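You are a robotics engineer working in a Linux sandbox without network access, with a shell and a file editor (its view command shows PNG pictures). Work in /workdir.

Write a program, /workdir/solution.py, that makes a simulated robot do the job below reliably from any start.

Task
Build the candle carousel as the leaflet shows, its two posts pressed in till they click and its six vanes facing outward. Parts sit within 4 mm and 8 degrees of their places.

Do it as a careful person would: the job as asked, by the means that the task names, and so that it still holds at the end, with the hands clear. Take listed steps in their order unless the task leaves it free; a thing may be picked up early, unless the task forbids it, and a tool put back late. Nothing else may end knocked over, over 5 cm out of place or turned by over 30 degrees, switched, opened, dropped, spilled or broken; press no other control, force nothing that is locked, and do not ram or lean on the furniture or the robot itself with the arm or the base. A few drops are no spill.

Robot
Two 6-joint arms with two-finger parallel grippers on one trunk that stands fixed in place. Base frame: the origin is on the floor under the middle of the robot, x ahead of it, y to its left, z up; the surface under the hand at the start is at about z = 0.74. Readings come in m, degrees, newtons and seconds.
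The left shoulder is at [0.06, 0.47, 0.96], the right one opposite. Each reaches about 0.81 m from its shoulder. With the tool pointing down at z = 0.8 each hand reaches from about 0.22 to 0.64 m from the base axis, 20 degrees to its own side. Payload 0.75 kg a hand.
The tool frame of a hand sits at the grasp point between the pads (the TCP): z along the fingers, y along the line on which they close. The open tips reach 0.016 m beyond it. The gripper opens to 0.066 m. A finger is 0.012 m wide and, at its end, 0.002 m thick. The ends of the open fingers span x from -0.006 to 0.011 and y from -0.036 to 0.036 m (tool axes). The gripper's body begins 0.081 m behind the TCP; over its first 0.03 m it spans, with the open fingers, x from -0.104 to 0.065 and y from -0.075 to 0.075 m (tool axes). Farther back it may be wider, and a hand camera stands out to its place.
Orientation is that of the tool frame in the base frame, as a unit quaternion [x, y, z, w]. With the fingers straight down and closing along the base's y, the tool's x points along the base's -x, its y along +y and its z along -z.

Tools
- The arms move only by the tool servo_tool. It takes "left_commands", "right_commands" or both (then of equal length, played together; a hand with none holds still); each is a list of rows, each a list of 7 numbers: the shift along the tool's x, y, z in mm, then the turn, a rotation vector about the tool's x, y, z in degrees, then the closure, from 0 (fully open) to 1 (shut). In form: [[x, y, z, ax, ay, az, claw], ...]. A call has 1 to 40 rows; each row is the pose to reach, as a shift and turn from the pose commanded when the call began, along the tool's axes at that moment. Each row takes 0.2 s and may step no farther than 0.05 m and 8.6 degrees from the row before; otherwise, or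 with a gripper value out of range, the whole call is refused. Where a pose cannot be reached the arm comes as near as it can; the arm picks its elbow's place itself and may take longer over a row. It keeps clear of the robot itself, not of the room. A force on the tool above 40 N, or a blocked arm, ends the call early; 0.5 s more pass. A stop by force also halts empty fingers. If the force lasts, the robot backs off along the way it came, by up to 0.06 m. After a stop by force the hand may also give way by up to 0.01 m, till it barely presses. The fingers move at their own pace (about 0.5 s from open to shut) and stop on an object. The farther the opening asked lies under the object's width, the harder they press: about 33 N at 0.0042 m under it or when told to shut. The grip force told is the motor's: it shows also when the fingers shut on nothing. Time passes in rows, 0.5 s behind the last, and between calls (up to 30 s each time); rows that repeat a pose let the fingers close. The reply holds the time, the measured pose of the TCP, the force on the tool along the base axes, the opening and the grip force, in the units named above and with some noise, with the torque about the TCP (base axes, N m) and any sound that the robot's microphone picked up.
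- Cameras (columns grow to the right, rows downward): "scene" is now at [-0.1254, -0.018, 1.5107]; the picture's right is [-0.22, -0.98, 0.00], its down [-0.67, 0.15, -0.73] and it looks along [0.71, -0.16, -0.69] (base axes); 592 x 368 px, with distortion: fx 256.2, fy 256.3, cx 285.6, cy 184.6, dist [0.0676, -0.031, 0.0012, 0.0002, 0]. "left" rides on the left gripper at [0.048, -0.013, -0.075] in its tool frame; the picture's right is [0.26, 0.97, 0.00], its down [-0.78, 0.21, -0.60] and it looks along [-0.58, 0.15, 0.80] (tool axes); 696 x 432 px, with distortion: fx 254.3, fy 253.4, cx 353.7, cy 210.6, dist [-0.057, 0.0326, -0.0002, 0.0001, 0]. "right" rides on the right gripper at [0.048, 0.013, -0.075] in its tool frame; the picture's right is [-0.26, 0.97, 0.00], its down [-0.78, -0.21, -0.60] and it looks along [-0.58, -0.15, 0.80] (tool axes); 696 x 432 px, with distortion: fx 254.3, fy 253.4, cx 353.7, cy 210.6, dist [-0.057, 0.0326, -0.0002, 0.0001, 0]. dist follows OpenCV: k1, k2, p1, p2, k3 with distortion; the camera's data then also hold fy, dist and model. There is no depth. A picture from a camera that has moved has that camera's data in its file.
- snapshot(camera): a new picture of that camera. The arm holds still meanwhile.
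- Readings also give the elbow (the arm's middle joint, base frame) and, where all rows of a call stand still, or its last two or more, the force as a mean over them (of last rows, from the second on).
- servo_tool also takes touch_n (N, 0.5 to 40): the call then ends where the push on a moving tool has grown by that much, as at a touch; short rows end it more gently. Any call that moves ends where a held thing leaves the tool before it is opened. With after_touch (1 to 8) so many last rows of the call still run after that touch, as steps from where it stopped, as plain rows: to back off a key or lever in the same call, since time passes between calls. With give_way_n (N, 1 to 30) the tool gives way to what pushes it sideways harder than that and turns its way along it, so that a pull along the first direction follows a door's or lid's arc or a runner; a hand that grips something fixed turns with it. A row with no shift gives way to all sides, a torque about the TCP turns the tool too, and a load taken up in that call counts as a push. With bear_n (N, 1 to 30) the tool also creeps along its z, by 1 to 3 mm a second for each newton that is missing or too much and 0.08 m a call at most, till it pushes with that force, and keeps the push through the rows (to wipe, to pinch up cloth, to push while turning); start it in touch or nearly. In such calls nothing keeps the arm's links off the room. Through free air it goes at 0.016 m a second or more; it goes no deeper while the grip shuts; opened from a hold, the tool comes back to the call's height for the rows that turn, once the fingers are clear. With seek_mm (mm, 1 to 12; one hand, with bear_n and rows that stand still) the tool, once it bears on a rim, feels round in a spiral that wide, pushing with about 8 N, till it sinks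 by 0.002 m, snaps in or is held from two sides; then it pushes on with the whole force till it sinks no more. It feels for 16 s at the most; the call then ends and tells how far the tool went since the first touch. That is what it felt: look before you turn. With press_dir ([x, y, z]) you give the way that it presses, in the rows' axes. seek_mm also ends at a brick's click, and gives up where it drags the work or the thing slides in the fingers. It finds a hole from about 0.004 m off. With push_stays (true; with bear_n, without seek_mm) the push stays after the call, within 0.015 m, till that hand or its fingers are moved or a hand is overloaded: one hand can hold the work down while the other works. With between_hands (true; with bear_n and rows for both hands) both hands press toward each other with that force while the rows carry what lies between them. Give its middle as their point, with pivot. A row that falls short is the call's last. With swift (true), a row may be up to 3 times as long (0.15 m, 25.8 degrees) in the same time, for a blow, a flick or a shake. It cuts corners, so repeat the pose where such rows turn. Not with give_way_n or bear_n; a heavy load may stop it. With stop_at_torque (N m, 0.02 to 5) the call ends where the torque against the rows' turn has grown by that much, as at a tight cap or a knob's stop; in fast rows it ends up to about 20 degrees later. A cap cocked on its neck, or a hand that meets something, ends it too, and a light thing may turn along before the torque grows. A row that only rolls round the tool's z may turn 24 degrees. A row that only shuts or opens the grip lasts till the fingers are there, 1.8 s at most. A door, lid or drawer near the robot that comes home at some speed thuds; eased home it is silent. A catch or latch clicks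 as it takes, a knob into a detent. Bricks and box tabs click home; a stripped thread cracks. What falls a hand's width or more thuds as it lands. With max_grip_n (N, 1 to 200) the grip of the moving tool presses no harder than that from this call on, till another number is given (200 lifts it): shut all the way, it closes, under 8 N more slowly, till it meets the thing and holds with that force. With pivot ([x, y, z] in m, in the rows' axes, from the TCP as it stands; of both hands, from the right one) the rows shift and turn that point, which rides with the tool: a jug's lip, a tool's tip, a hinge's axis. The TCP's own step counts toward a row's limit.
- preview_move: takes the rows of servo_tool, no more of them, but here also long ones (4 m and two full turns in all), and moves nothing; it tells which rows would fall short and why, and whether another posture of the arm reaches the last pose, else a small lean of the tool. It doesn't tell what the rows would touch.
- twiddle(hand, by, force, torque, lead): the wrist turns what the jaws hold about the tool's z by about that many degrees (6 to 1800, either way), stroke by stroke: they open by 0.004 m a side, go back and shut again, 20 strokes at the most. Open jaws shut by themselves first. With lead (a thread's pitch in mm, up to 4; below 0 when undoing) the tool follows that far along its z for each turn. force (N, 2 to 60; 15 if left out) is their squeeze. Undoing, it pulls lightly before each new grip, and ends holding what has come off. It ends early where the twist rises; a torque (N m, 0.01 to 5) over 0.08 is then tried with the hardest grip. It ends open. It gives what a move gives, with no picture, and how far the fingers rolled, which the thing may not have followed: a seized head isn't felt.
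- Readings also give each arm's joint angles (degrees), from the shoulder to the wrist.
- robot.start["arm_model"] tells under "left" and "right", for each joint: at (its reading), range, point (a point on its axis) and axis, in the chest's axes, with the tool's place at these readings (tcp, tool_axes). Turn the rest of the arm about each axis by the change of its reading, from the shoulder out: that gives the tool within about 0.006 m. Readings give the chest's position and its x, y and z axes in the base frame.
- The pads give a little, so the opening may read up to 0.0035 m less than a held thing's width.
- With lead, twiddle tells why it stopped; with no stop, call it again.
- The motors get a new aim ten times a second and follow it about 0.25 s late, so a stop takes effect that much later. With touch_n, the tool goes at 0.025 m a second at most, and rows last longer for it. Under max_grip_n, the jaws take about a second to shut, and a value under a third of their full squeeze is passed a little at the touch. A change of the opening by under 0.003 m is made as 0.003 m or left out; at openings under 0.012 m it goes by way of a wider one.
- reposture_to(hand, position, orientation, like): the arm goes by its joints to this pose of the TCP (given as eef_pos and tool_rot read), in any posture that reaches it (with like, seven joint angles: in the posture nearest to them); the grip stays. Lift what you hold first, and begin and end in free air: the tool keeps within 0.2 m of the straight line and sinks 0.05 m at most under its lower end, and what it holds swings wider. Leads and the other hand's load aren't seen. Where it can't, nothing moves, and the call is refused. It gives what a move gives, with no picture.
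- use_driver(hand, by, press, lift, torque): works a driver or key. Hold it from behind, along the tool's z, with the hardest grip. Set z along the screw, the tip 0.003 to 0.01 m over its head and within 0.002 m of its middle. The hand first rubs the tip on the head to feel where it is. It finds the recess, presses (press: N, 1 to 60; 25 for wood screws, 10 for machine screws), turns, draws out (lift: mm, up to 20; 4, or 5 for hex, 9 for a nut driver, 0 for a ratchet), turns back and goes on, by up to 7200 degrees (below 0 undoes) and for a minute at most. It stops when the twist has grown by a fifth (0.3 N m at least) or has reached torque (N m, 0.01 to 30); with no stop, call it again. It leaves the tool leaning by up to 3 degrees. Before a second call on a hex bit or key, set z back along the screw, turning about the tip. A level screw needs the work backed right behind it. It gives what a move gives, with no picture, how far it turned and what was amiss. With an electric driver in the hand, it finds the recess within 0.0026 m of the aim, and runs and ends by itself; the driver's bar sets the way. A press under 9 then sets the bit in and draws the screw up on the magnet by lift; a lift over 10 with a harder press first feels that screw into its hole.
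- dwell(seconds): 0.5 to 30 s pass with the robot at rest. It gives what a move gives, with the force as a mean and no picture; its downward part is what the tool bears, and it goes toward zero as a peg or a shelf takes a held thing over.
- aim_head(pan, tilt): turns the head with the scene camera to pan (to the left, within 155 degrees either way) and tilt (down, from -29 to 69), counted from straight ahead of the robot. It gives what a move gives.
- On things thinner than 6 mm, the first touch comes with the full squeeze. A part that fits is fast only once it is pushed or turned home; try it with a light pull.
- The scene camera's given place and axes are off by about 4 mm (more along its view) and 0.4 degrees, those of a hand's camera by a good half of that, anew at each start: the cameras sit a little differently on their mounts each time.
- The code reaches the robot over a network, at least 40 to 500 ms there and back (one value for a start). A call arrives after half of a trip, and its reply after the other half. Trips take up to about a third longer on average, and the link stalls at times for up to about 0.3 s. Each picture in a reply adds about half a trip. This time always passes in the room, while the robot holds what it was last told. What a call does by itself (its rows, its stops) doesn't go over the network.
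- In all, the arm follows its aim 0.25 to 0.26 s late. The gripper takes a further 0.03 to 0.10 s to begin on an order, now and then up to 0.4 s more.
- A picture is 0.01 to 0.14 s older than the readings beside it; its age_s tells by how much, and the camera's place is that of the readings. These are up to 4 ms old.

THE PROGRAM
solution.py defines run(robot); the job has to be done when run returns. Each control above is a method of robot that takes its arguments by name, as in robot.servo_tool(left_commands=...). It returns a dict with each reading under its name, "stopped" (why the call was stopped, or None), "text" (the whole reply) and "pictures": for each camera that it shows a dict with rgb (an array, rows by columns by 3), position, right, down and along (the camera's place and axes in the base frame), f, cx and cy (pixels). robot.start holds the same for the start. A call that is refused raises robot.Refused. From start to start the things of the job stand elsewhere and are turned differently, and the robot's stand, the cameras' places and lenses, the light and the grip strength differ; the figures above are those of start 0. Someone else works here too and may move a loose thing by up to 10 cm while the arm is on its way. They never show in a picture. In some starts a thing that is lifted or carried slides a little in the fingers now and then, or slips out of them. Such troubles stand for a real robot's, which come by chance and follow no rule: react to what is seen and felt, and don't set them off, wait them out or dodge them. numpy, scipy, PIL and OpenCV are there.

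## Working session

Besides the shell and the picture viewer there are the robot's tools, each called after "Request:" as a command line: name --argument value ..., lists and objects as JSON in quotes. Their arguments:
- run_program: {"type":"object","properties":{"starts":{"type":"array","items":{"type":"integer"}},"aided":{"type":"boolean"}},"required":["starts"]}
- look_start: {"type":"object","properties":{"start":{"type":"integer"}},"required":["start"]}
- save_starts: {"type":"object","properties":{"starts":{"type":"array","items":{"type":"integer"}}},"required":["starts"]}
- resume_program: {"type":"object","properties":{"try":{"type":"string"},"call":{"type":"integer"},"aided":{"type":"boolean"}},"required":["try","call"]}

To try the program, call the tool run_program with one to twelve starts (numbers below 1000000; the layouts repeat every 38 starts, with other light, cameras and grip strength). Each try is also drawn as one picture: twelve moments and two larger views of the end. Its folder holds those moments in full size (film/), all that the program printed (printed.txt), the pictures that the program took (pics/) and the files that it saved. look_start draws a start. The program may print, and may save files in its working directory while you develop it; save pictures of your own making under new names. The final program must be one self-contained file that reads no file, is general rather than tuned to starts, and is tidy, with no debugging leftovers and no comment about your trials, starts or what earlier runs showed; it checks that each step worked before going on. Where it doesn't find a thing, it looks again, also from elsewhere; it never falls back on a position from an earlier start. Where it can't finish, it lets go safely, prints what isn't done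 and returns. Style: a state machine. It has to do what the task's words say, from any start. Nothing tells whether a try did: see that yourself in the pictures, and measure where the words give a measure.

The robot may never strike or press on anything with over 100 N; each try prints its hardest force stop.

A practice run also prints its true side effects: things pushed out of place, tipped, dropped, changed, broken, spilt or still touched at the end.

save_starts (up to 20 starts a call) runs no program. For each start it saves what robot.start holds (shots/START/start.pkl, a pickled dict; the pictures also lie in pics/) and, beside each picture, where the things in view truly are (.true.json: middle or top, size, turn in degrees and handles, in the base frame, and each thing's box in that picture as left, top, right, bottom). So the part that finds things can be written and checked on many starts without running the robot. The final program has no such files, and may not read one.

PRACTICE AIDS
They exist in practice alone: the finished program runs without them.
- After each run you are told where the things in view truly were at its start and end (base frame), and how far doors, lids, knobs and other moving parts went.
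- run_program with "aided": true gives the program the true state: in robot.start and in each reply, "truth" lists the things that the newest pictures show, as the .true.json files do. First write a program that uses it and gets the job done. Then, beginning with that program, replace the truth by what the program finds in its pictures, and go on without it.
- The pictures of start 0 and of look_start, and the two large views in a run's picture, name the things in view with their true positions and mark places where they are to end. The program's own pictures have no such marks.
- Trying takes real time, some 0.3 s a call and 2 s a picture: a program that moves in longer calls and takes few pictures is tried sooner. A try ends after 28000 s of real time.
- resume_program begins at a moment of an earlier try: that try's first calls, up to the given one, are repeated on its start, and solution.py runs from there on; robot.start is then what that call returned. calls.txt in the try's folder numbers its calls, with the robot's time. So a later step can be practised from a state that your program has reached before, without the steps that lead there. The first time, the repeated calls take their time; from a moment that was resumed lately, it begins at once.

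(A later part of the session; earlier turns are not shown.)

```bash
cd /workdir && cat src/a_geom.py src/b_shape.py src/c_models.py
```

```text
import collections
import contextlib
import functools
import itertools

import cv2
import numpy as np
from scipy.spatial import ConvexHull
from scipy.spatial.transform import Rotation

# ----------------------------------------------------------------------------- poses

MM = 0.001
DEG = np.pi / 180
X, Y, Z = np.eye(3)
DOWN = np.diag([-1.0, 1.0, -1.0])


def turn(axis, angle=1.0):
    vector = np.multiply.outer(angle, axis)
    return Rotation.from_rotvec(vector.reshape(-1, 3)).as_matrix().reshape(*vector.shape, 3)


def turn_of(R):
    return Rotation.from_matrix(R.reshape(-1, 3, 3)).as_rotvec().reshape(R.shape[:-1])


def euler(order, *angles):
    return functools.reduce(np.matmul, (turn(np.eye(3)["XYZ".index(k)], a) for k, a in zip(order, angles)))


def pose(R=np.eye(3), p=(0, 0, 0)):
    R, p = np.asarray(R, float), np.asarray(p, float)
    T = np.zeros(np.broadcast_shapes(R.shape[:-2], p.shape[:-1]) + (4, 4))
    T[..., :3, :3], T[..., :3, 3], T[..., 3, 3] = R, p, 1
    return T


def inv(T):
    R = np.swapaxes(T[..., :3, :3], -1, -2)
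    return pose(R, -(R @ T[..., :3, 3:])[..., 0])


def apply(T, P):
    """Carries a point, or rows of points, by one pose or a stack of them."""
    P = np.asarray(P, float)
    if P.ndim == 1:
        return T[..., :3, :3] @ P + T[..., :3, 3]
    return P @ np.swapaxes(T[..., :3, :3], -1, -2) + T[..., None, :3, 3]


def shifted(T, d):
    return pose(T[..., :3, :3], T[..., :3, 3] + d)


def nudged(T, d):
    """Shifts a pose by d[:3] and turns it by d[3:] about its own origin, in outer axes."""
    return pose(turn(d[..., 3:]) @ T[..., :3, :3], T[..., :3, 3] + d[..., :3])


def gap(T, T0):
    """The nudge that leads from T0 to T."""
    turned = turn_of(T[..., :3, :3] @ np.swapaxes(T0[..., :3, :3], -1, -2))
    return np.concatenate([T[..., :3, 3] - T0[..., :3, 3], turned], -1)


def about(point, R):
    return pose(R, point - R @ point)


def norm(v):
    return np.linalg.norm(v, axis=-1)


def unit(v):
    return v / np.maximum(norm(v), 1e-12)[..., None]


def angle(a, b):
    return np.arccos(np.clip(np.sum(unit(a) * unit(b), -1), -1, 1))


def yaw_of(T):
    return np.arctan2(T[..., 1, 0], T[..., 0, 0])


def wrapped(value, period):
    return (value + period / 2) % period - period / 2


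def aligning(a, b):
    """The least turn that lays direction a on direction b."""
    return turn(unit(np.cross(a, b)) * angle(a, b))


# ----------------------------------------------------------------------------- shapes

COMPASS = unit(np.array([d for d in itertools.product((-1.0, 0.0, 1.0), repeat=3) if any(d)]))


class Shape:
    """A rigid thing made of convex solids, with the edges that a camera sees. Built in mm."""

    def __init__(self, step):
        self.step = step
        self.solids, self.hulls = [], []
        self.edges = np.zeros((0, 12))  # point, tangent, the two faces' normals
        self.limbs = np.zeros((0, 5))   # radius, height, normal (r, z), side

    def solid(self, corners):
        corners = np.asarray(corners, float) * MM
        hull = ConvexHull(corners)
        planes = hull.equations[np.unique(hull.equations.round(5), axis=0, return_index=True)[1]]
        bevels = np.c_[COMPASS, -(corners @ COMPASS.T).max(0)][(COMPASS @ planes[:, :3].T).max(1) < 0.95]
        self.solids.append((planes, np.vstack([planes, bevels]), corners.min(0), corners.max(0)))
        self.hulls.append((hull, self.step * MM))

    def _edge(self, P, tangent, n1, n2):
        rows = [np.broadcast_to(v, P.shape) for v in (P * MM, unit(tangent), n1, n2)]
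        self.edges = np.vstack([self.edges, np.hstack(rows)])

    def _count(self, length, least=1):
        return max(least, int(length / self.step + 0.43))

    def line(self, a, b, n1=Z, n2=-Z, least=1):
        a, b = np.array(a, float), np.array(b, float)
        n = self._count(norm(b - a), least)
        self._edge(a + np.outer((np.arange(n) + 0.5) / n, b - a), b - a, n1, n2)

    def ring(self, r, z, at=(0, 0), n1=(0, 1), n2=(0, 1)):
        n = self._count(2 * np.pi * r, 12)
        out = turn(Z, (np.arange(n) + 0.5) * 2 * np.pi / n)[:, :, 0]
        self._edge(out * r + [*at, z], np.cross(Z, out), out * n1[0] + Z * n1[1], out * n2[0] + Z * n2[1])

    def square(self, side, z, at, spin=0.0):
        P = np.array([[1, 1, 0], [-1, 1, 0], [-1, -1, 0], [1, -1, 0]]) * side / 2 @ turn(Z, spin).T + [*at, z]
        for a, b in zip(P, np.roll(P, -1, 0)):
            self.line(a, b, Z, Z, least=2)

    def prism(self, outline, z0, z1, R=np.eye(3), p=(0, 0, 0), hidden=()):
        """A convex, anticlockwise outline drawn out from z0 to z1, then turned and shifted."""
        lo, hi = (np.c_[outline, np.full(len(outline), z)] @ R.T + p for z in (z0, z1))
        up, ahead = R[:, 2], np.roll(lo, -1, 0) - lo
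        sides = unit(np.cross(ahead, up))
        self.solid(np.vstack([lo, hi]))
        for i, side in enumerate(sides):
            for face, normal in ((lo, -up), (hi, up)):
                if i not in hidden and not (face is hi and "top" in hidden):
                    self.line(face[i], face[i] + ahead[i], side, normal)
            if side @ sides[i - 1] < 0.5 and i not in hidden and (i - 1) % len(lo) not in hidden:
                self.line(lo[i], hi[i], side, sides[i - 1])

    def box(self, x0, x1, y0, y1, z0, z1, **more):
        self.prism([(x0, y0), (x1, y0), (x1, y1), (x0, y1)], z0, z1, **more)

    def lathe(self, profile, sharp):
        """A turned body from its (radius, height) profile, listed from the bottom up; bends over `sharp` degrees show."""
        profile = np.array(profile, float)
        steps = np.diff(profile, axis=0)
        normals = unit(np.c_[steps[:, 1], -steps[:, 0]])
        for i, (a, b) in enumerate(zip(profile, profile[1:])):
            if b[1] > a[1] + 0.01:
                sides = 12 if a[0] < 12 else 24
                out = turn(Z, np.arange(sides) * 2 * np.pi / sides)[:, :, 0]
                self.solid(np.vstack([out * r + Z * z for r, z in (a, b)]))
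                n = self._count(norm(b - a))
                for k, side in itertools.product(range(n), (-1, 1)):
                    self.limbs = np.vstack([self.limbs, np.r_[(a + (b - a) * (k + 0.5) / n) * MM, normals[i], side]])
            if i and angle(normals[i - 1], normals[i]) > sharp * DEG and steps[i - 1] @ normals[i] > 0:
                self.ring(*a, (0, 0), normals[i - 1], normals[i])

    def done(self):
        self.corners = np.vstack([hull.points for hull, _ in self.hulls])
        self.low, self.high = self.corners.min(0), self.corners.max(0)
        self.middle = (self.low + self.high) / 2
        self.radius = norm(self.corners - self.middle).max()
        self.spine = self.limbs[::4, :2][self.limbs[::4, 0] < 9 * MM]  # radius and height where it is slender
        return self

    def skin(self):
        """Points spread over the surface, about one step apart."""
        spread = [self.corners]
        for hull, step in self.hulls:
            dense = []
            for a, b, c in hull.points[hull.simplices]:
                n = int(2 * max(norm(b - a), norm(c - a), norm(c - b)) / step) + 1
                u, v = (np.array(np.triu_indices(n + 1)) / n)[..., None]
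                dense.append(a + u * (b - a) + (1 - v) * (c - a))
            dense = np.vstack(dense)
            dense = dense[np.argsort(-norm(dense - dense.mean(0)))]
            spread.append(dense[np.unique(np.floor(dense / step), axis=0, return_index=True)[1]])
        spread = np.vstack(spread)
        return spread[self.distance(spread, 0.01) > -1.5 * MM]

    def distance(self, P, far):
        """How far points lie outside (below nil: inside), up to `far`."""
        least = np.full(len(P), far)
        close = np.flatnonzero(np.all((P > self.low - far) & (P < self.high + far), 1))
        P = P[close]
        for _, planes, low, high in self.solids if len(P) else ():
            near = np.all((P > low - far) & (P < high + far), 1)
            least[close[near]] = np.minimum(least[close[near]], (P[near] @ planes[:, :3].T + planes[:, 3]).max(1))
        return least

    def outline(self, eye):
        """Edge points that face an eye: places, tangents, weights and outward normals (nil on creases)."""
        P, tangent, n1, n2 = (self.edges[:, i:i + 3] for i in (0, 3, 6, 9))
        sight = unit(eye - P)
        f1, f2 = np.sum(n1 * sight, 1), np.sum(n2 * sight, 1)
        rim = np.minimum(f1, f2) < 0
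        crease = np.where(np.sum(n1 * n2, 1) > 0.99, 1.0, 0.4) * (np.minimum(f1, f2) > 0.15)
        weight = np.where(rim, np.maximum(f1, f2) > 0, crease)
        out = (n1 + n2) * rim[:, None]
        if len(self.limbs):
            r, z, nr, nz, side = self.limbs.T
            cos = (r - nz * (eye[2] - z) / nr) / max(norm(eye[:2]), 1e-6)
            phi = np.arctan2(eye[1], eye[0]) + side * np.arccos(np.clip(cos, -1, 1))
            c, s = np.cos(phi), np.sin(phi)
            P = np.vstack([P, np.c_[r * c, r * s, z]])
            tangent = np.vstack([tangent, np.c_[-nz * c, -nz * s, nr]])
            out = np.vstack([out, np.c_[nr * c, nr * s, nz]])
            weight = np.r_[weight, np.abs(cos) < 0.95]
        return P, tangent, weight, out

    def hides(self, P, eye, grow=-0.3 * MM):
        """Which points this shape hides from the eye (both in its own frame)."""
        hidden = np.zeros(len(P), bool)
        ray = P - eye
        length2 = np.maximum(np.sum(ray * ray, 1), 1e-12)

        def passing(middle, radius):
            t = np.clip(ray @ (middle - eye) / length2, 0, 1)
            return np.flatnonzero(~hidden & (norm(eye - middle + ray * t[:, None]) < radius + max(grow, 0)))

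        for planes, _, low, high in self.solids if len(passing(self.middle, self.radius)) else ():
            near = passing((low + high) / 2, norm(high - low) / 2)
            if len(near):
                at_point = P[near] @ planes[:, :3].T + planes[:, 3] - grow
                at_eye = planes[:, :3] @ eye + planes[:, 3] - grow
                t = at_point / np.where(at_point == at_eye, 1e-12, at_point - at_eye)
                enter = np.where(at_point > 0, np.where(at_eye > 0, 2, t), 0).max(1)
                leave = np.where((at_point <= 0) & (at_eye > 0), t, 1).min(1)
                hidden[near] = enter < leave
        return hidden


# ----------------------------------------------------------------------------- the kit
# The world frame lies on the mat under the middle of the base, x toward the leaflet. Sizes in mm.

MAT_HEIGHT = 0.749
MAT = (-200, 359, -350, 350)
MAT_THICK = 9
BASE_TOP = 17
RECESSES = [(x, y) for x in (58.15, -58.15) for y in (40.7, -40.7)]
POST_HOLES = [(0, 72), (0, -72)]
TREE_HOLES = [(29, 0), (-29, 0)]
DISC_TOP = 25.6
VANE_RING = 33
HUB_TOP = 15.2
BLADE = turn(X, 27.8 * DEG)
BLADE_HEIGHT = 26


COUNTS = dict(tealight=4, post=2, rotor=1, tree=2, bridge=1, hub=1, vane=6)
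PERIODS = dict(rotor=180 * DEG, hub=60 * DEG)  # the parts that spin, and the turns after which they look the same
RACKED = {  # where the racks hold parts: x, y, z and the turn in degrees
    "post": [(100, 320, 4, 0), (100, 270, 4, 0)],
    "tree": [(100, 215, 9, 0), (100, 165, 9, 0)],
    "rotor": [(-5, 290, 0, 0)],
    "bridge": [(110, -225, 12, 0)],
    "vane": [(x, y, 0.5, spin) for x in (-140, -25) for y in (-150, -215, -280) for spin in (0, 90, 180, 270)],
}


def base_shape():
    s = turned_shape(5, (96.3, 0), (96.3, BASE_TOP))
    for radius, holes in ((20.2, RECESSES), (3.9, POST_HOLES), (2.9, [(0, 0)])):
        for at in holes:
            s.ring(radius, BASE_TOP, at)
    return s


def bench_shape(s):
    """Adds the racks, the mat and the leaflet to a shape."""
    for x in (-140, -25):
        s.box(x - 12.1, x + 12.1, -305, -125, 0, 15.6)
        for y in (-150, -215, -280):
            s.square(7.2, 15.6, (x, y))
    s.box(84.1, 116.3, 140, 345, 0, 15.5)
    s.box(-35, 25, 250, 330, 0, 17.6)
    for y in (-175, -275):
        s.box(90.3, 130, y - 5.9, y + 5.9, 0, 11.6)
    s.step = 10
    s.box(*MAT, -MAT_THICK, 0)
    s.box(0, 3, -210, 210, 0, 300, R=turn(Y, 30 * DEG), p=(156.9, 0, 5.5))
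    return s.done()


def corners(x0, x1, y0, y1, *heights):
    return list(itertools.product((x0, x1), (y0, y1), heights))


def blocks(*solids):
    s = Shape(50)
    for solid in solids:
        s.solid(solid)
    return s.done()


def turned_shape(step, *profile, sharp=26):
    s = Shape(step)
    s.lathe([(0, profile[0][1]), *profile, (0, profile[-1][1])], sharp)
    return s


def rotor_shape():
    s = turned_shape(4, (2.9, 0), (2.9, 18.4), (42.9, 18.4), (42.9, DISC_TOP), (7, DISC_TOP), (7, 99.6), (2.9, 99.6),
                     (2.9, 159.2))
    for at in TREE_HOLES:
        s.ring(2.9, DISC_TOP, at)
    return s


def post_shape():
    grooves = [(r, z + dz) for z in (26.7, 102.3) for r, dz in ((8, -2.5), (6.3, 0), (8, 2.5))]
    return turned_shape(3, (3.9, 0), (3.9, 11.8), (8, 11.8), *grooves, (8, 117.2), (3.9, 117.2), (3.9, 128.5))


def tree_shape():
    return turned_shape(2, (2.85, 0), (2.85, 6.7), (11.8, 6.7), (11, 17.5), (8.9, 19.8), (9.4, 19.8), (8.4, 30.3),
                        (6.5, 32.5), (7, 32.5), (6, 43), (3.2, 46), (0.3, 52.3), sharp=46)


def bridge_shape():
    s = Shape(4)
    s.box(-12.05, 12.05, -85, 85, 0, 8.8)
    for radius, at in ((3.4, (0, 0)), (4.1, POST_HOLES[0]), (4.1, POST_HOLES[1])):
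        s.ring(radius, 8.8, at)
    return s


def hub_shape():
    s = turned_shape(3.5, (42.6, 0), (42.6, HUB_TOP), (9.6, HUB_TOP), (9.6, 33.2), (5.9, 38))
    for spin in np.arange(6) * 60 * DEG:
        s.square(7.3, HUB_TOP, VANE_RING * turn(Z, spin)[:2, 0], spin)
    return s


def vane_shape():
    s = Shape(2.5)
    s.box(-3.4, 3.4, -3.4, 3.4, 0, 15.1, hidden=("top",))
    s.box(-5.75, 5.75, -5.75, 5.75, 15.1, 35)
    half = [(5.75, 5.2), (56.7, 18), (61.6, 17.6), (65.8, 14.6), (68, 10.2)]
    s.prism([(x, -w) for x, w in half] + half[::-1], -1.3, 1.3, BLADE, (0, 0, BLADE_HEIGHT), hidden=(9,))
    return s


KIT, BENCH = bench_shape(base_shape()), bench_shape(Shape(5))
KIT_ITEMS = blocks(*(hull.points / MM for hull, _ in KIT.hulls if hull.points[:, 2].max() > 0))
LEAFLET = blocks(corners(157, 340, -212, 212, 0) + corners(307, 340, -212, 212, 265))
ROOM = blocks(corners(-245, 500, -900, 900, -60, -MAT_THICK), corners(-100, 500, -900, -440, -MAT_THICK, 60),
              LEAFLET.corners / MM)           # the table, whatever lies beside the mat, and the leaflet's stand
HAZE = blocks(corners(-245, 300, -450, 450, 0, 165))  # where parts not yet found may stand
SHAPES = {
    "base": base_shape().done(),
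    "tealight": turned_shape(3, (18.9, 0), (19, 15.7)).done(),
    "post": post_shape().done(),
    "rotor": rotor_shape().done(),
    "tree": tree_shape().done(),
    "bridge": bridge_shape().done(),
    "hub": hub_shape().done(),
    "vane": vane_shape().done(),
}


# ----------------------------------------------------------------------------- the robot's shape

def finger_shape():
    """The finger on the tool's +y side, shut."""
    cuts = [corners(-3.5, 7.5, 0.2, 2, 16), corners(-10.5, 10.5, 1.4, 9.5, 0), corners(-25.5, 16.5, 4, 26, -35),
            corners(-29, 25, 4.5, 29, -42) + corners(-32, 26, 5, 30, -52) + corners(-28, 21, 5.5, 30, -58),
            corners(-25, 19, 6, 30, -80)]
    s = Shape(0)
    for s.step, piece in ((2.5, cuts[0] + cuts[1]), (5, cuts[1] + cuts[2]), (10, cuts[2] + cuts[3]),
                          (14, corners(-25, 19, 5.5, 30, -58) + cuts[4])):
        s.solid(piece)
    return s


def mirrored(shape):
    s = Shape(0)
    for hull, step in shape.hulls:
        s.step = step / MM
        s.solid(hull.points * [1, -1, 1] / MM)
    return s


def palm_shape():
    """The rail, the two cameras and the wrist."""
    s = Shape(14)
    s.solid(corners(-34, 20, -77, 77, -78, -106))
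    s.solid(corners(15, 64, -27, 27, -69, -93))
    s.solid(corners(-104, -62, -24, 24, -90, -132) + corners(-62, -34, -24, 24, -104, -126))
    s.step = 22
    s.solid(corners(-38, 30, -32, 32, -106, -215))
    return s


FINGERS = finger_shape().done(), mirrored(finger_shape()).done()
PALM = palm_shape().done()
UPPER_ARM = turned_shape(35, (55, 0), (50, 340)).done()
FOREARM = turned_shape(25, (45, -30), (36, 320)).done()
DECK = blocks(corners(-300, 130, -600, 600, 0, 835))
```

```bash
cd /workdir && cat src/d_view.py src/dd_find.py
```

```text
# ----------------------------------------------------------------------------- pictures

BINS = 8


class Frame:
    """A pose that a fit may change, held to `prior` by the 6 x 6 matrix `hold`; None fixes it."""

    def __init__(self, T, hold=None):
        self.T, self.prior, self.hold = T.copy(), T.copy(), hold


class Body(Frame):
    """A shape at a pose; it hides what lies behind it or within `halo` of that."""

    def __init__(self, shape, T, hold=None, halo=-0.3 * MM):
        super().__init__(T, hold)
        self.shape, self.halo = shape, halo


def holding(shift, spin, R=np.eye(3), lever=(0, 0, 0)):
    """The hold for a pose known to `shift` mm, at `lever` from its origin, and to `spin` degrees.

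    Each is one number, or three along the axes of R.
    """
    spread = np.r_[np.ones(3) * shift * MM, np.ones(3) * spin * DEG]
    hold = np.kron(np.eye(2), R.T)
    hold[:3, 3:] = R.T @ np.cross(np.eye(3), lever).T
    return hold / spread[:, None]


def camera_pose(picture):
    axes = np.array([picture["right"], picture["down"], picture["along"]]).T
    return pose(Rotation.from_matrix(axes).as_matrix(), picture["position"])


def direction_bin(normal):
    return np.rint(np.arctan2(normal[..., 1], normal[..., 0]) * BINS / np.pi).astype(int) % BINS


def grid(*spans):
    """All combinations of values, each given as (half its range, its step)."""
    return np.array(list(itertools.product(*(np.arange(-half, half + step / 2, step) for half, step in spans))))


class View(Frame):
    """A picture freed of its distortion, with the camera's pose and the strength of its edges."""

    def __init__(self, picture, T=None, hold=None, arm=None):
        super().__init__(camera_pose(picture) if T is None else T, hold)
        self.arm = arm
        self.f = np.array([picture["f"], picture.get("fy", picture["f"])])
        self.c = np.array([picture["cx"], picture["cy"]])
        K = np.array([[self.f[0], 0, self.c[0]], [0, self.f[1], self.c[1]], [0, 0, 1]])
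        self.size = np.array(picture["rgb"].shape[1::-1])
        u, v = cv2.initUndistortRectifyMap(K, np.array(picture.get("dist", np.zeros(5)), float), None, K,
                                           tuple(self.size), cv2.CV_32FC1)
        self.rgb = cv2.remap(np.ascontiguousarray(picture["rgb"]), u, v, cv2.INTER_CUBIC, None, cv2.BORDER_REPLICATE)
        self.free = (u > 2) & (v > 2) & (u < self.size[0] - 3) & (v < self.size[1] - 3)
        self.soft = cv2.GaussianBlur(np.sqrt(self.rgb.astype(np.float32) + 10), (0, 0), 0.8)
        self.screens = []  # the robot's own parts as they stood

    def project(self, P, T=None):
        """Pixels and depths of points, for this camera's pose or others."""
        Q = apply(inv(self.T if T is None else T), P)
        return Q[..., :2] / np.maximum(Q[..., 2:], 1e-3) * self.f + self.c, Q[..., 2]

    def rays(self, uv):
        xy = (np.asarray(uv, float) - self.c) / self.f
        return unit(np.concatenate([xy, np.ones_like(xy[..., :1])], -1)) @ self.T[:3, :3].T

    def on_level(self, uv, z):
        ray = self.rays(uv)
        return self.T[:3, 3] + ray * ((z - self.T[2, 3]) / np.minimum(ray[..., 2], -1e-3))[..., None]

    def at(self, layer, uv, outside=0):
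        u, v = np.rint(uv[..., 0]).astype(int), np.rint(uv[..., 1]).astype(int)
        inside = (u >= 0) & (v >= 0) & (u < self.size[0]) & (v < self.size[1])
        return np.where(inside, layer[v * inside, u * inside], outside)

    def strength(self, slack):
        """For each of BINS directions, how sure (to 255) an edge across it lies within `slack` pixels."""
        gx, gy = (cv2.Sobel(self.soft, cv2.CV_32F, *d, scale=1 / 8) for d in ((1, 0), (0, 1)))
        xx, yy, xy = (cv2.GaussianBlur((a * b).mean(2), (0, 0), 0.7) for a, b in ((gx, gx), (gy, gy), (gx, gy)))
        size = np.sqrt(np.hypot(xx - yy, 2 * xy))
        floor = 0.03 + 2.5 * np.median(size[self.free])
        sure = 255 * size ** 2 / (size ** 2 + floor ** 2) * size / (cv2.dilate(size, np.ones((5, 5))) + 1e-6)
        twice = np.arctan2(2 * xy, xx - yy)
        layers = ((sure * np.maximum(np.cos(twice - 2 * np.pi * k / BINS), 0) ** 2).astype(np.uint8) for k in range(BINS))
        disc = cv2.getStructuringElement(cv2.MORPH_ELLIPSE, (2 * slack + 1,) * 2)
        return np.array([cv2.GaussianBlur(cv2.dilate(layer, disc), (0, 0), 0.6 * slack) for layer in layers])

    def best_camera(self, body, cameras, slack):
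        """The one among camera poses under which a body's edges best meet the picture's."""
        P, tangent, weight = (values[::2] for values in self.edges_of(body)[1:])
        layers, direction = self.strength(slack), direction_bin(self.normals(P, tangent)[1])
        layers[:, ~self.free] = 64
        layers = np.pad(layers, ((0, 0), (1, 1), (1, 1)), constant_values=64)
        scores = []
        for some in np.array_split(cameras, 1 + len(cameras) // 500):
            u, v = np.moveaxis(np.clip(np.rint(self.project(P, some)[0]), -1, self.size).astype(int) + 1, -1, 0)
            scores.append(layers[direction, v, u] @ weight)
        return cameras[np.argmax(np.concatenate(scores))]

    def normals(self, P, tangent, T=None):
        uv, depth = self.project(P, T)
        along = self.project(P + tangent * 1e-4, T)[0] - uv
        return uv, unit(along[..., ::-1] * [1, -1]), depth, norm(along) * depth / (1e-4 * self.f[0])

    def edges_of(self, body, others=()):
        """The body's edge points that show here: their numbers, places, tangents and weights."""
        P, tangent, weight, _ = body.shape.outline(apply(inv(body.T), self.T[:3, 3]))
        P, tangent = apply(body.T, P), tangent @ body.T[:3, :3].T
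        uv, _, depth, spread = self.normals(P, tangent)
        keep = np.flatnonzero((weight > 0) & (depth > 0.02) & (spread > 0.25) & self.at(self.free, uv, False))
        keep = keep[self.shows(P[keep], [body] + [other for other in others if other is not body])]
        return keep, P[keep], tangent[keep], weight[keep]

    def shows(self, P, others=()):
        """Which points neither the robot nor the other bodies hide."""
        clear = np.ones(len(P), bool)
        for other in (*self.screens, *others):
            back = inv(other.T)
            clear[clear] = ~other.shape.hides(apply(back, P[clear]), apply(back, self.T[:3, 3]), other.halo)
        return clear

    def covered(self, bodies, grow=0):
        """The pixels that bodies cover."""
        mask = np.zeros(self.free.shape, np.uint8)
        for body in bodies:
            for hull, _ in body.shape.hulls:
                Q = apply(inv(self.T) @ body.T, hull.points)
                front, behind = Q[Q[:, 2] > 0.005], Q[Q[:, 2] <= 0.005]
                if len(front):
                    cut = front[:, None] + (behind - front[:, None]) * ((front[:, None, 2:] - 0.005)
                                                                        / (front[:, None, 2:] - behind[:, 2:]))
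                    Q = np.vstack([front, cut.reshape(-1, 3)])
                    cv2.fillConvexPoly(mask, cv2.convexHull((Q[:, :2] / Q[:, 2:] * self.f + self.c).astype(np.int32)), 1)
        return cv2.dilate(mask, np.ones((2 * grow + 1,) * 2)) > 0

    def find_edges(self, uv, normal, reach):
        """For each pixel, how far along its normal the likeliest edge lies, and how sure that is."""
        n = int(reach) + 2
        steps = np.arange(-n, n + 1, dtype=float)
        line = uv[:, None] + normal[:, None] * steps[:, None]
        side = (normal[:, ::-1] * [1, -1])[:, None]
        profile = sum(cv2.remap(self.soft, (line + k * side).astype(np.float32), None, cv2.INTER_LINEAR, None,
                                cv2.BORDER_REPLICATE) for k in (-1.5, 0, 1.5)) / 3
        slope = np.sqrt(np.mean((profile[:, 2:] - profile[:, :-2]) ** 2, 2)) / 2
        before, size, after = slope[:, :-2], slope[:, 1:-1], slope[:, 2:]
        place = steps[2:-2] + np.clip(0.5 * (after - before) / np.maximum(2 * size - before - after, 1e-6), -1, 1)
        sure = size ** 2 / (size ** 2 + 0.1 ** 2) * (size >= before) * (size > after)
        sure = sure * self.at(self.free, line[:, 2:-2], False)
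        best = np.argmax(sure * size ** 0.3 * np.exp(-0.5 * (place / (0.6 * reach)) ** 2), 1)
        rows = np.arange(len(uv))
        return place[rows, best], sure[rows, best]

    def pull(self, P, normal):
        """How many pixels along its normal each point moves per metre of shift."""
        Q = apply(inv(self.T), P)
        g = normal * self.f / Q[:, 2:]
        return np.c_[g, -np.sum(g * Q[:, :2], 1) / Q[:, 2]] @ self.T[:3, :3].T


def fit(views, bodies, others=(), reaches=(6, 4, 3, 2, 2), riders=(), noise=2.0):
    """Moves the free views and bodies till the edges of the bodies, and of what rides on them, lie on the pictures'."""
    free = [frame for frame in (*views, *bodies) if frame.hold is not None]
    slot = {id(frame): slice(6 * i, 6 * i + 6) for i, frame in enumerate(free)}
    for reach in reaches:
        matches = []
        for rider in riders:
            rider.T = rider.parent.T @ rider.local
        for view, shown in itertools.product(views, (*bodies, *riders)):
            body = shown.parent if shown in riders else shown
            if view.hold is not None or body.hold is not None:
                _, P, tangent, weight = view.edges_of(shown, (*bodies, *others))
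                if len(P):
                    uv, normal = view.normals(P, tangent)[:2]
                    offset, sure = view.find_edges(uv, normal, reach)
                    matches.append((view, body, apply(inv(body.T), P), normal, np.sum(uv * normal, 1) + offset,
                                    weight * sure))
        for _ in range(3):
            H, g = np.zeros((6 * len(free),) * 2), np.zeros(6 * len(free))
            for frame in free:
                s = slot[id(frame)]
                H[s, s] = frame.hold.T @ frame.hold
                g[s] = H[s, s] @ gap(frame.prior, frame.T)
            for view, body, local, normal, goal, weight in matches:
                P = apply(body.T, local)
                miss = goal - np.sum(view.project(P)[0] * normal, 1)
                w = weight / (1 + (miss / (0.3 * reach)) ** 2) / noise ** 2
                pull = view.pull(P, normal)
                parts = [(slot[id(frame)], sign * np.c_[pull, np.cross(P - frame.T[:3, 3], pull)])
                         for frame, sign in ((view, -1), (body, 1)) if frame.hold is not None]
                for s, J in parts:
                    g[s] += J.T @ (w * miss)
                    for s2, J2 in parts:
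                        H[s, s2] += (J.T * w) @ J2
            step = np.linalg.solve(H, g)
            for frame in free:
                frame.T = nudged(frame.T, step[slot[id(frame)]])
    spread = np.linalg.inv(H)
    for frame in free:
        frame.spread = spread[slot[id(frame)], slot[id(frame)]]


def agreement(views, body, others=()):
    """The share of a body's visible edge points that lie on edges of the pictures, and their number."""
    hits = count = 0.0
    for view in views:
        _, P, tangent, weight = view.edges_of(body, others)
        if len(P):
            uv, normal, depth, _ = view.normals(P, tangent)
            offset, sure = view.find_edges(uv, normal, 2)
            hits += np.sum(weight * sure * (np.abs(offset) < 1 + 0.2 * MM * view.f[0] / depth))
            count += weight.sum()
    return hits / max(count, 1), count


# ----------------------------------------------------------------------------- finding parts

UNSEEN = 0.3   # the edge strength counted where a picture shows nothing
BORDER = 64
SIGHTS = unit(np.random.default_rng(0).normal(size=(250, 3)))
PALE, DARK = ((-0.14, -0.1, 4.6), (0.22, 0.5, 6)), ((0.12, 0.1, 3.8), (0.55, 1.2, 5.45))
RED, GREEN = ((0.25, -0.2, 4), (2, 0.22, 6)), ((-0.9, 0.35, 3.8), (-0.2, 1.4, 6))
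# For each kind: its colour as ranges of log(r/g), log(g/b) and log(brightness), and points that show it.
COLOURS = {
    "base": (DARK, [(x, y, 17) for x in (-25, 25) for y in (-50, 0, 50)]),
    "tealight": (RED, [(x, y, 15) for x in (-9, 9) for y in (-9, 9)]),
    "post": (PALE, [(0, 0, z) for z in (18, 50, 80, 110)]),
    "rotor": (PALE, [(x, y, 22) for x in (-22, 22) for y in (-22, 22)]),
    "tree": (GREEN, [(0, 0, z) for z in (11, 19, 27, 35)]),
    "bridge": (DARK, [(0, y, 4) for y in (-55, -20, 20, 55)]),
    "hub": (DARK, [(x, y, 10) for x in (-18, 18) for y in (-18, 18)]),
    "vane": (PALE, [(0, 0, 22), (22, 0, 26), (42, 0, 26), (58, 0, 26)]),
}


def attitudes(kind):
    """The ways a loose part may stand, lie or lean."""
    if kind in ("vane", "bridge"):
        ways = itertools.product(range(0, 360, 9), (-18, -6, 6, 18, 30), range(0, 360, 20)) if kind == "vane" else \
            itertools.product(range(0, 180, 4), (0, 90, 180), (-10, -5, 0, 5, 10))
        return euler("ZYX", *np.array(list(ways)).T * DEG)
    tilts = dict(tealight=(0, 15, 30, 90), hub=(0, 12, 24, 150, 180), rotor=(0, 10, 20, 27, 35, 100, 108),
                 post=(0, 76, 83, 90), tree=(0, 25, 90, 105, 120))[kind]
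    step = 5 * MM / SHAPES[kind].radius
    return np.vstack([euler("ZY", np.linspace(0, 2 * np.pi, 1 + int(2 * np.pi * np.sin(tilt) / step), False), tilt)
                      for tilt in np.array(tilts) * DEG])


@functools.cache
def sketches(kind):
    """A few edge points, with their tangents, that show from each of SIGHTS."""
    shape, found = SHAPES[kind], []
    for sight in SIGHTS:
        eye = shape.middle + 0.3 * sight
        P, tangent, weight, out = shape.outline(eye)
        keep = (weight > 0) & (norm(out) > 0) & (np.abs(tangent @ sight) < 0.9) & ~shape.hides(P, eye)
        keep = np.flatnonzero(keep)
        chosen = [keep[0]]
        while len(chosen) < 32:
            chosen.append(keep[norm(np.cross(P[keep, None] - P[chosen], sight)).min(1).argmax()])
        found.append([P[chosen], tangent[chosen]])
    return np.array(found)


def tint_of(soft):
    return 2 * np.log(soft) @ np.array([[1, 0, 1 / 3], [-1, 1, 1 / 3], [0, -1, 1 / 3]], np.float32)


class Evidence:
    """What one picture says for one kind of part: its edge strengths and where its colour shows."""

    def __init__(self, view, kind, known, slack):
        self.view, self.kind = view, kind
        (low, high), self.cores = COLOURS[kind][0], np.array(COLOURS[kind][1]) * MM
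        tint = tint_of(view.soft)
        colour = cv2.GaussianBlur(np.all((tint > low) & (tint < high), 2).astype(np.float32), (0, 0), slack)
        layers = np.concatenate([view.strength(slack), [colour * 255]]).astype(np.uint8)
        for body in known:
            P, tangent = view.edges_of(body)[1:3]
            ends = np.rint([view.project(P + side * tangent * body.shape.step * MM / 2)[0] for side in (-1, 1)])
            lines, direction = np.swapaxes(ends, 0, 1).astype(np.int32), direction_bin(view.normals(P, tangent)[1])
            for k, layer in enumerate(layers[:BINS]):
                explained = np.full(layer.shape, 255, np.uint8)
                cv2.polylines(explained, lines[(direction - k + 1) % BINS < 3], False, UNSEEN * 255, 2 * slack + 3)
                np.minimum(layer, explained, layer)
        layers[:, ~view.free | view.covered([*view.screens, Body(LEAFLET, np.eye(4))])] = UNSEEN * 255
        self.layers = np.pad(layers, ((0, 0), (BORDER, BORDER), (BORDER, BORDER)), constant_values=UNSEEN * 255)

    def colour(self, P):
        return self.view.at(self.layers[BINS, BORDER:, BORDER:], self.view.project(P)[0], UNSEEN * 255) / 255

    def marks(self, T):
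        """How well the holes in a part's top show at each pose; from 0 to 1."""
        edges = SHAPES[self.kind].edges
        P, tangent = np.hsplit(edges[np.sum(edges[:, 6:9] * edges[:, 9:12], 1) > 0.99, :6], 2)
        uv, normal = self.view.normals(apply(T, P), tangent @ np.swapaxes(T[:, :3, :3], 1, 2))[:2]
        u, v = np.moveaxis(np.rint(np.clip(uv, -1, self.view.size)).astype(int) + BORDER, -1, 0)
        return self.layers[direction_bin(normal), v, u].mean(1) / 255

    def score(self, T, shifts=np.zeros((1, 3))):
        """How well each pose (rows), moved by each small shift (columns), fits; from 0 to 1."""
        view, middle = self.view, SHAPES[self.kind].middle
        sight = np.argmax((apply(inv(T), view.T[:3, 3]) - middle) @ SIGHTS.T, 1)
        P, tangent = np.moveaxis(sketches(self.kind)[sight], 1, 0)
        uv, normal = view.normals(apply(T, P), tangent @ np.swapaxes(T[:, :3, :3], 1, 2))[:2]
        layer = np.c_[direction_bin(normal), np.full((len(T), len(self.cores)), BINS)]
        uv = np.clip(np.hstack([uv, view.project(apply(T, self.cores))[0]]), -BORDER / 2, view.size + BORDER / 2 - 2)
        centre = apply(T, middle).mean(0)
        moves = np.clip(view.project(centre + shifts)[0] - view.project(centre)[0], -BORDER / 2, BORDER / 2)
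        height, width = self.layers.shape[1:]
        places = (np.rint(uv + BORDER) @ [1, width] + layer * height * width).astype(np.int32)
        values = self.layers.ravel()[places.T[..., None] + (np.rint(moves) @ [1, width]).astype(np.int32)]
        edges, colour = values[:P.shape[1]].sum(0, np.uint16), values[P.shape[1]:].sum(0, np.uint16)
        return (0.7 * edges / P.shape[1] + 0.3 * colour / len(self.cores)) / 255


def floors(spot, radius, bodies):
    """The heights on which something near a spot may rest."""
    around = spot + grid((1, 0.5), (1, 0.5), (0, 1)) * radius
    tops = np.full(len(around), -MAT_THICK * MM)
    for body in bodies:
        P = apply(inv(body.T), around)[:, :2]
        for _, _, low, high in body.shape.solids:
            if (high - low)[:2].min() > 0.02 > (high - low)[2]:
                below = np.all((P > low[:2]) & (P < high[:2]), 1)
                tops[below] = np.maximum(tops[below], body.T[2, 3] + high[2])
    return np.unique(np.round(tops / 0.003)) * 0.003


def witnesses(views, spot, bodies, most):
    """The numbers of the nearest views that show a spot."""
    seeing = [i for i, view in enumerate(views) if view.project(spot)[1] > 0.04
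              and view.at(view.free, view.project(spot)[0], False) and view.shows(spot[None], bodies)[0]]
    return sorted(seeing, key=lambda i: norm(views[i].T[:3, 3] - spot))[:most]


def guesses(kind, views, spots, bodies, shelves):
    """Poses of a kind of part near some spots that fit the pictures roughly, the best first."""
    shape, R = SHAPES[kind], attitudes(kind)
    lowest = (shape.corners @ R[:, 2].T).min(0)
    resting = pose(R, -R @ shape.middle * [1, 1, 0] - np.outer(lowest, Z))
    shifts = grid((0.0175, 0.005), (0.0175, 0.005), (0, 1))
    rough, fine = (functools.cache(lambda i, slack=slack: Evidence(views[i], kind, bodies, slack)) for slack in (3, 1))
    found = []
    for spot in spots:
        seeing = witnesses(views, spot + Z * 0.02, bodies, 4)
        for floor in floors(spot, shape.radius, shelves) if seeing else ():
            around = spot + grid((0.028, 0.004), (0.028, 0.004), (0.012, 0.006)) + Z * (floor + 0.015)
            if np.mean([rough(i).colour(around) for i in seeing], 0).max() < 0.5:
                continue
            T = shifted(resting, spot + Z * floor)
            score = np.zeros((len(T), len(shifts)))
            for n, i in enumerate(seeing):
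                score += rough(i).score(T, shifts)
                if n < len(seeing) - 1:
                    best = np.argsort(-score.max(1))[:max(len(T) // 3, 30)]
                    T, score = T[best], score[best]
            for k in np.argsort(-score.max(1))[:4]:
                found.append((score[k].max() / (len(seeing) + 0.1), shifted(T[k], shifts[score[k].argmax()]), seeing))
    rough.cache_clear()
    chance = np.random.default_rng(0)
    better = []
    for _, T, seeing in sorted(found, key=lambda guess: -guess[0])[:20 + len(found) // 12]:
        for spread in (1.0, 0.7, 0.5, 0.3):
            tries = chance.normal(size=(40, 6)) * spread * np.r_[[0.003] * 3, [0.004 / shape.radius] * 3]
            tries = nudged(T @ pose(p=shape.middle), tries * (np.arange(40) > 0)[:, None]) @ pose(p=-shape.middle)
            score = sum(fine(i).score(tries)[:, 0] for i in seeing) / (len(seeing) + 0.1)
            T = tries[np.argmax(score)]
        better.append((score.max(), T))
    return sorted(better, key=lambda guess: -guess[0])


def verdict(part, views, bodies):
    """How well a part's edges and colour show where it is thought to be, from 0 to 1; and on how many points."""
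    share, count = agreement(views, part, bodies)
    (low, high), cores = COLOURS[part.kind][0], apply(part.T, np.array(COLOURS[part.kind][1]) * MM)
    matches = []
    for view in views:
        uv = view.project(cores)[0]
        u, v = np.rint(uv[view.at(view.free, uv, False) & view.shows(cores, bodies)]).astype(int).T
        tint = tint_of(view.soft[v, u])
        matches += list(np.all((tint > low) & (tint < high), -1))
    return share * (0.6 + 0.4 * (np.mean(matches) if matches else 0.7)), count


def distinct(kind, guessed, most):
    """The first of the guessed poses that differ from all before them."""
    kept = []
    for _, T in guessed:
        cores = apply(T, np.array(COLOURS[kind][1]) * MM if kind in ("vane", "post") else SHAPES[kind].middle[None])
        if len(kept) < most and all(norm(cores - other).max() > 0.006 or abs(T[:3, 2] @ T0[:3, 2]) < 0.95
                                    or T[2, 2] * T0[2, 2] < -0.1 for T0, other in kept):
            kept.append((T, cores))
    return [T for T, _ in kept]
```

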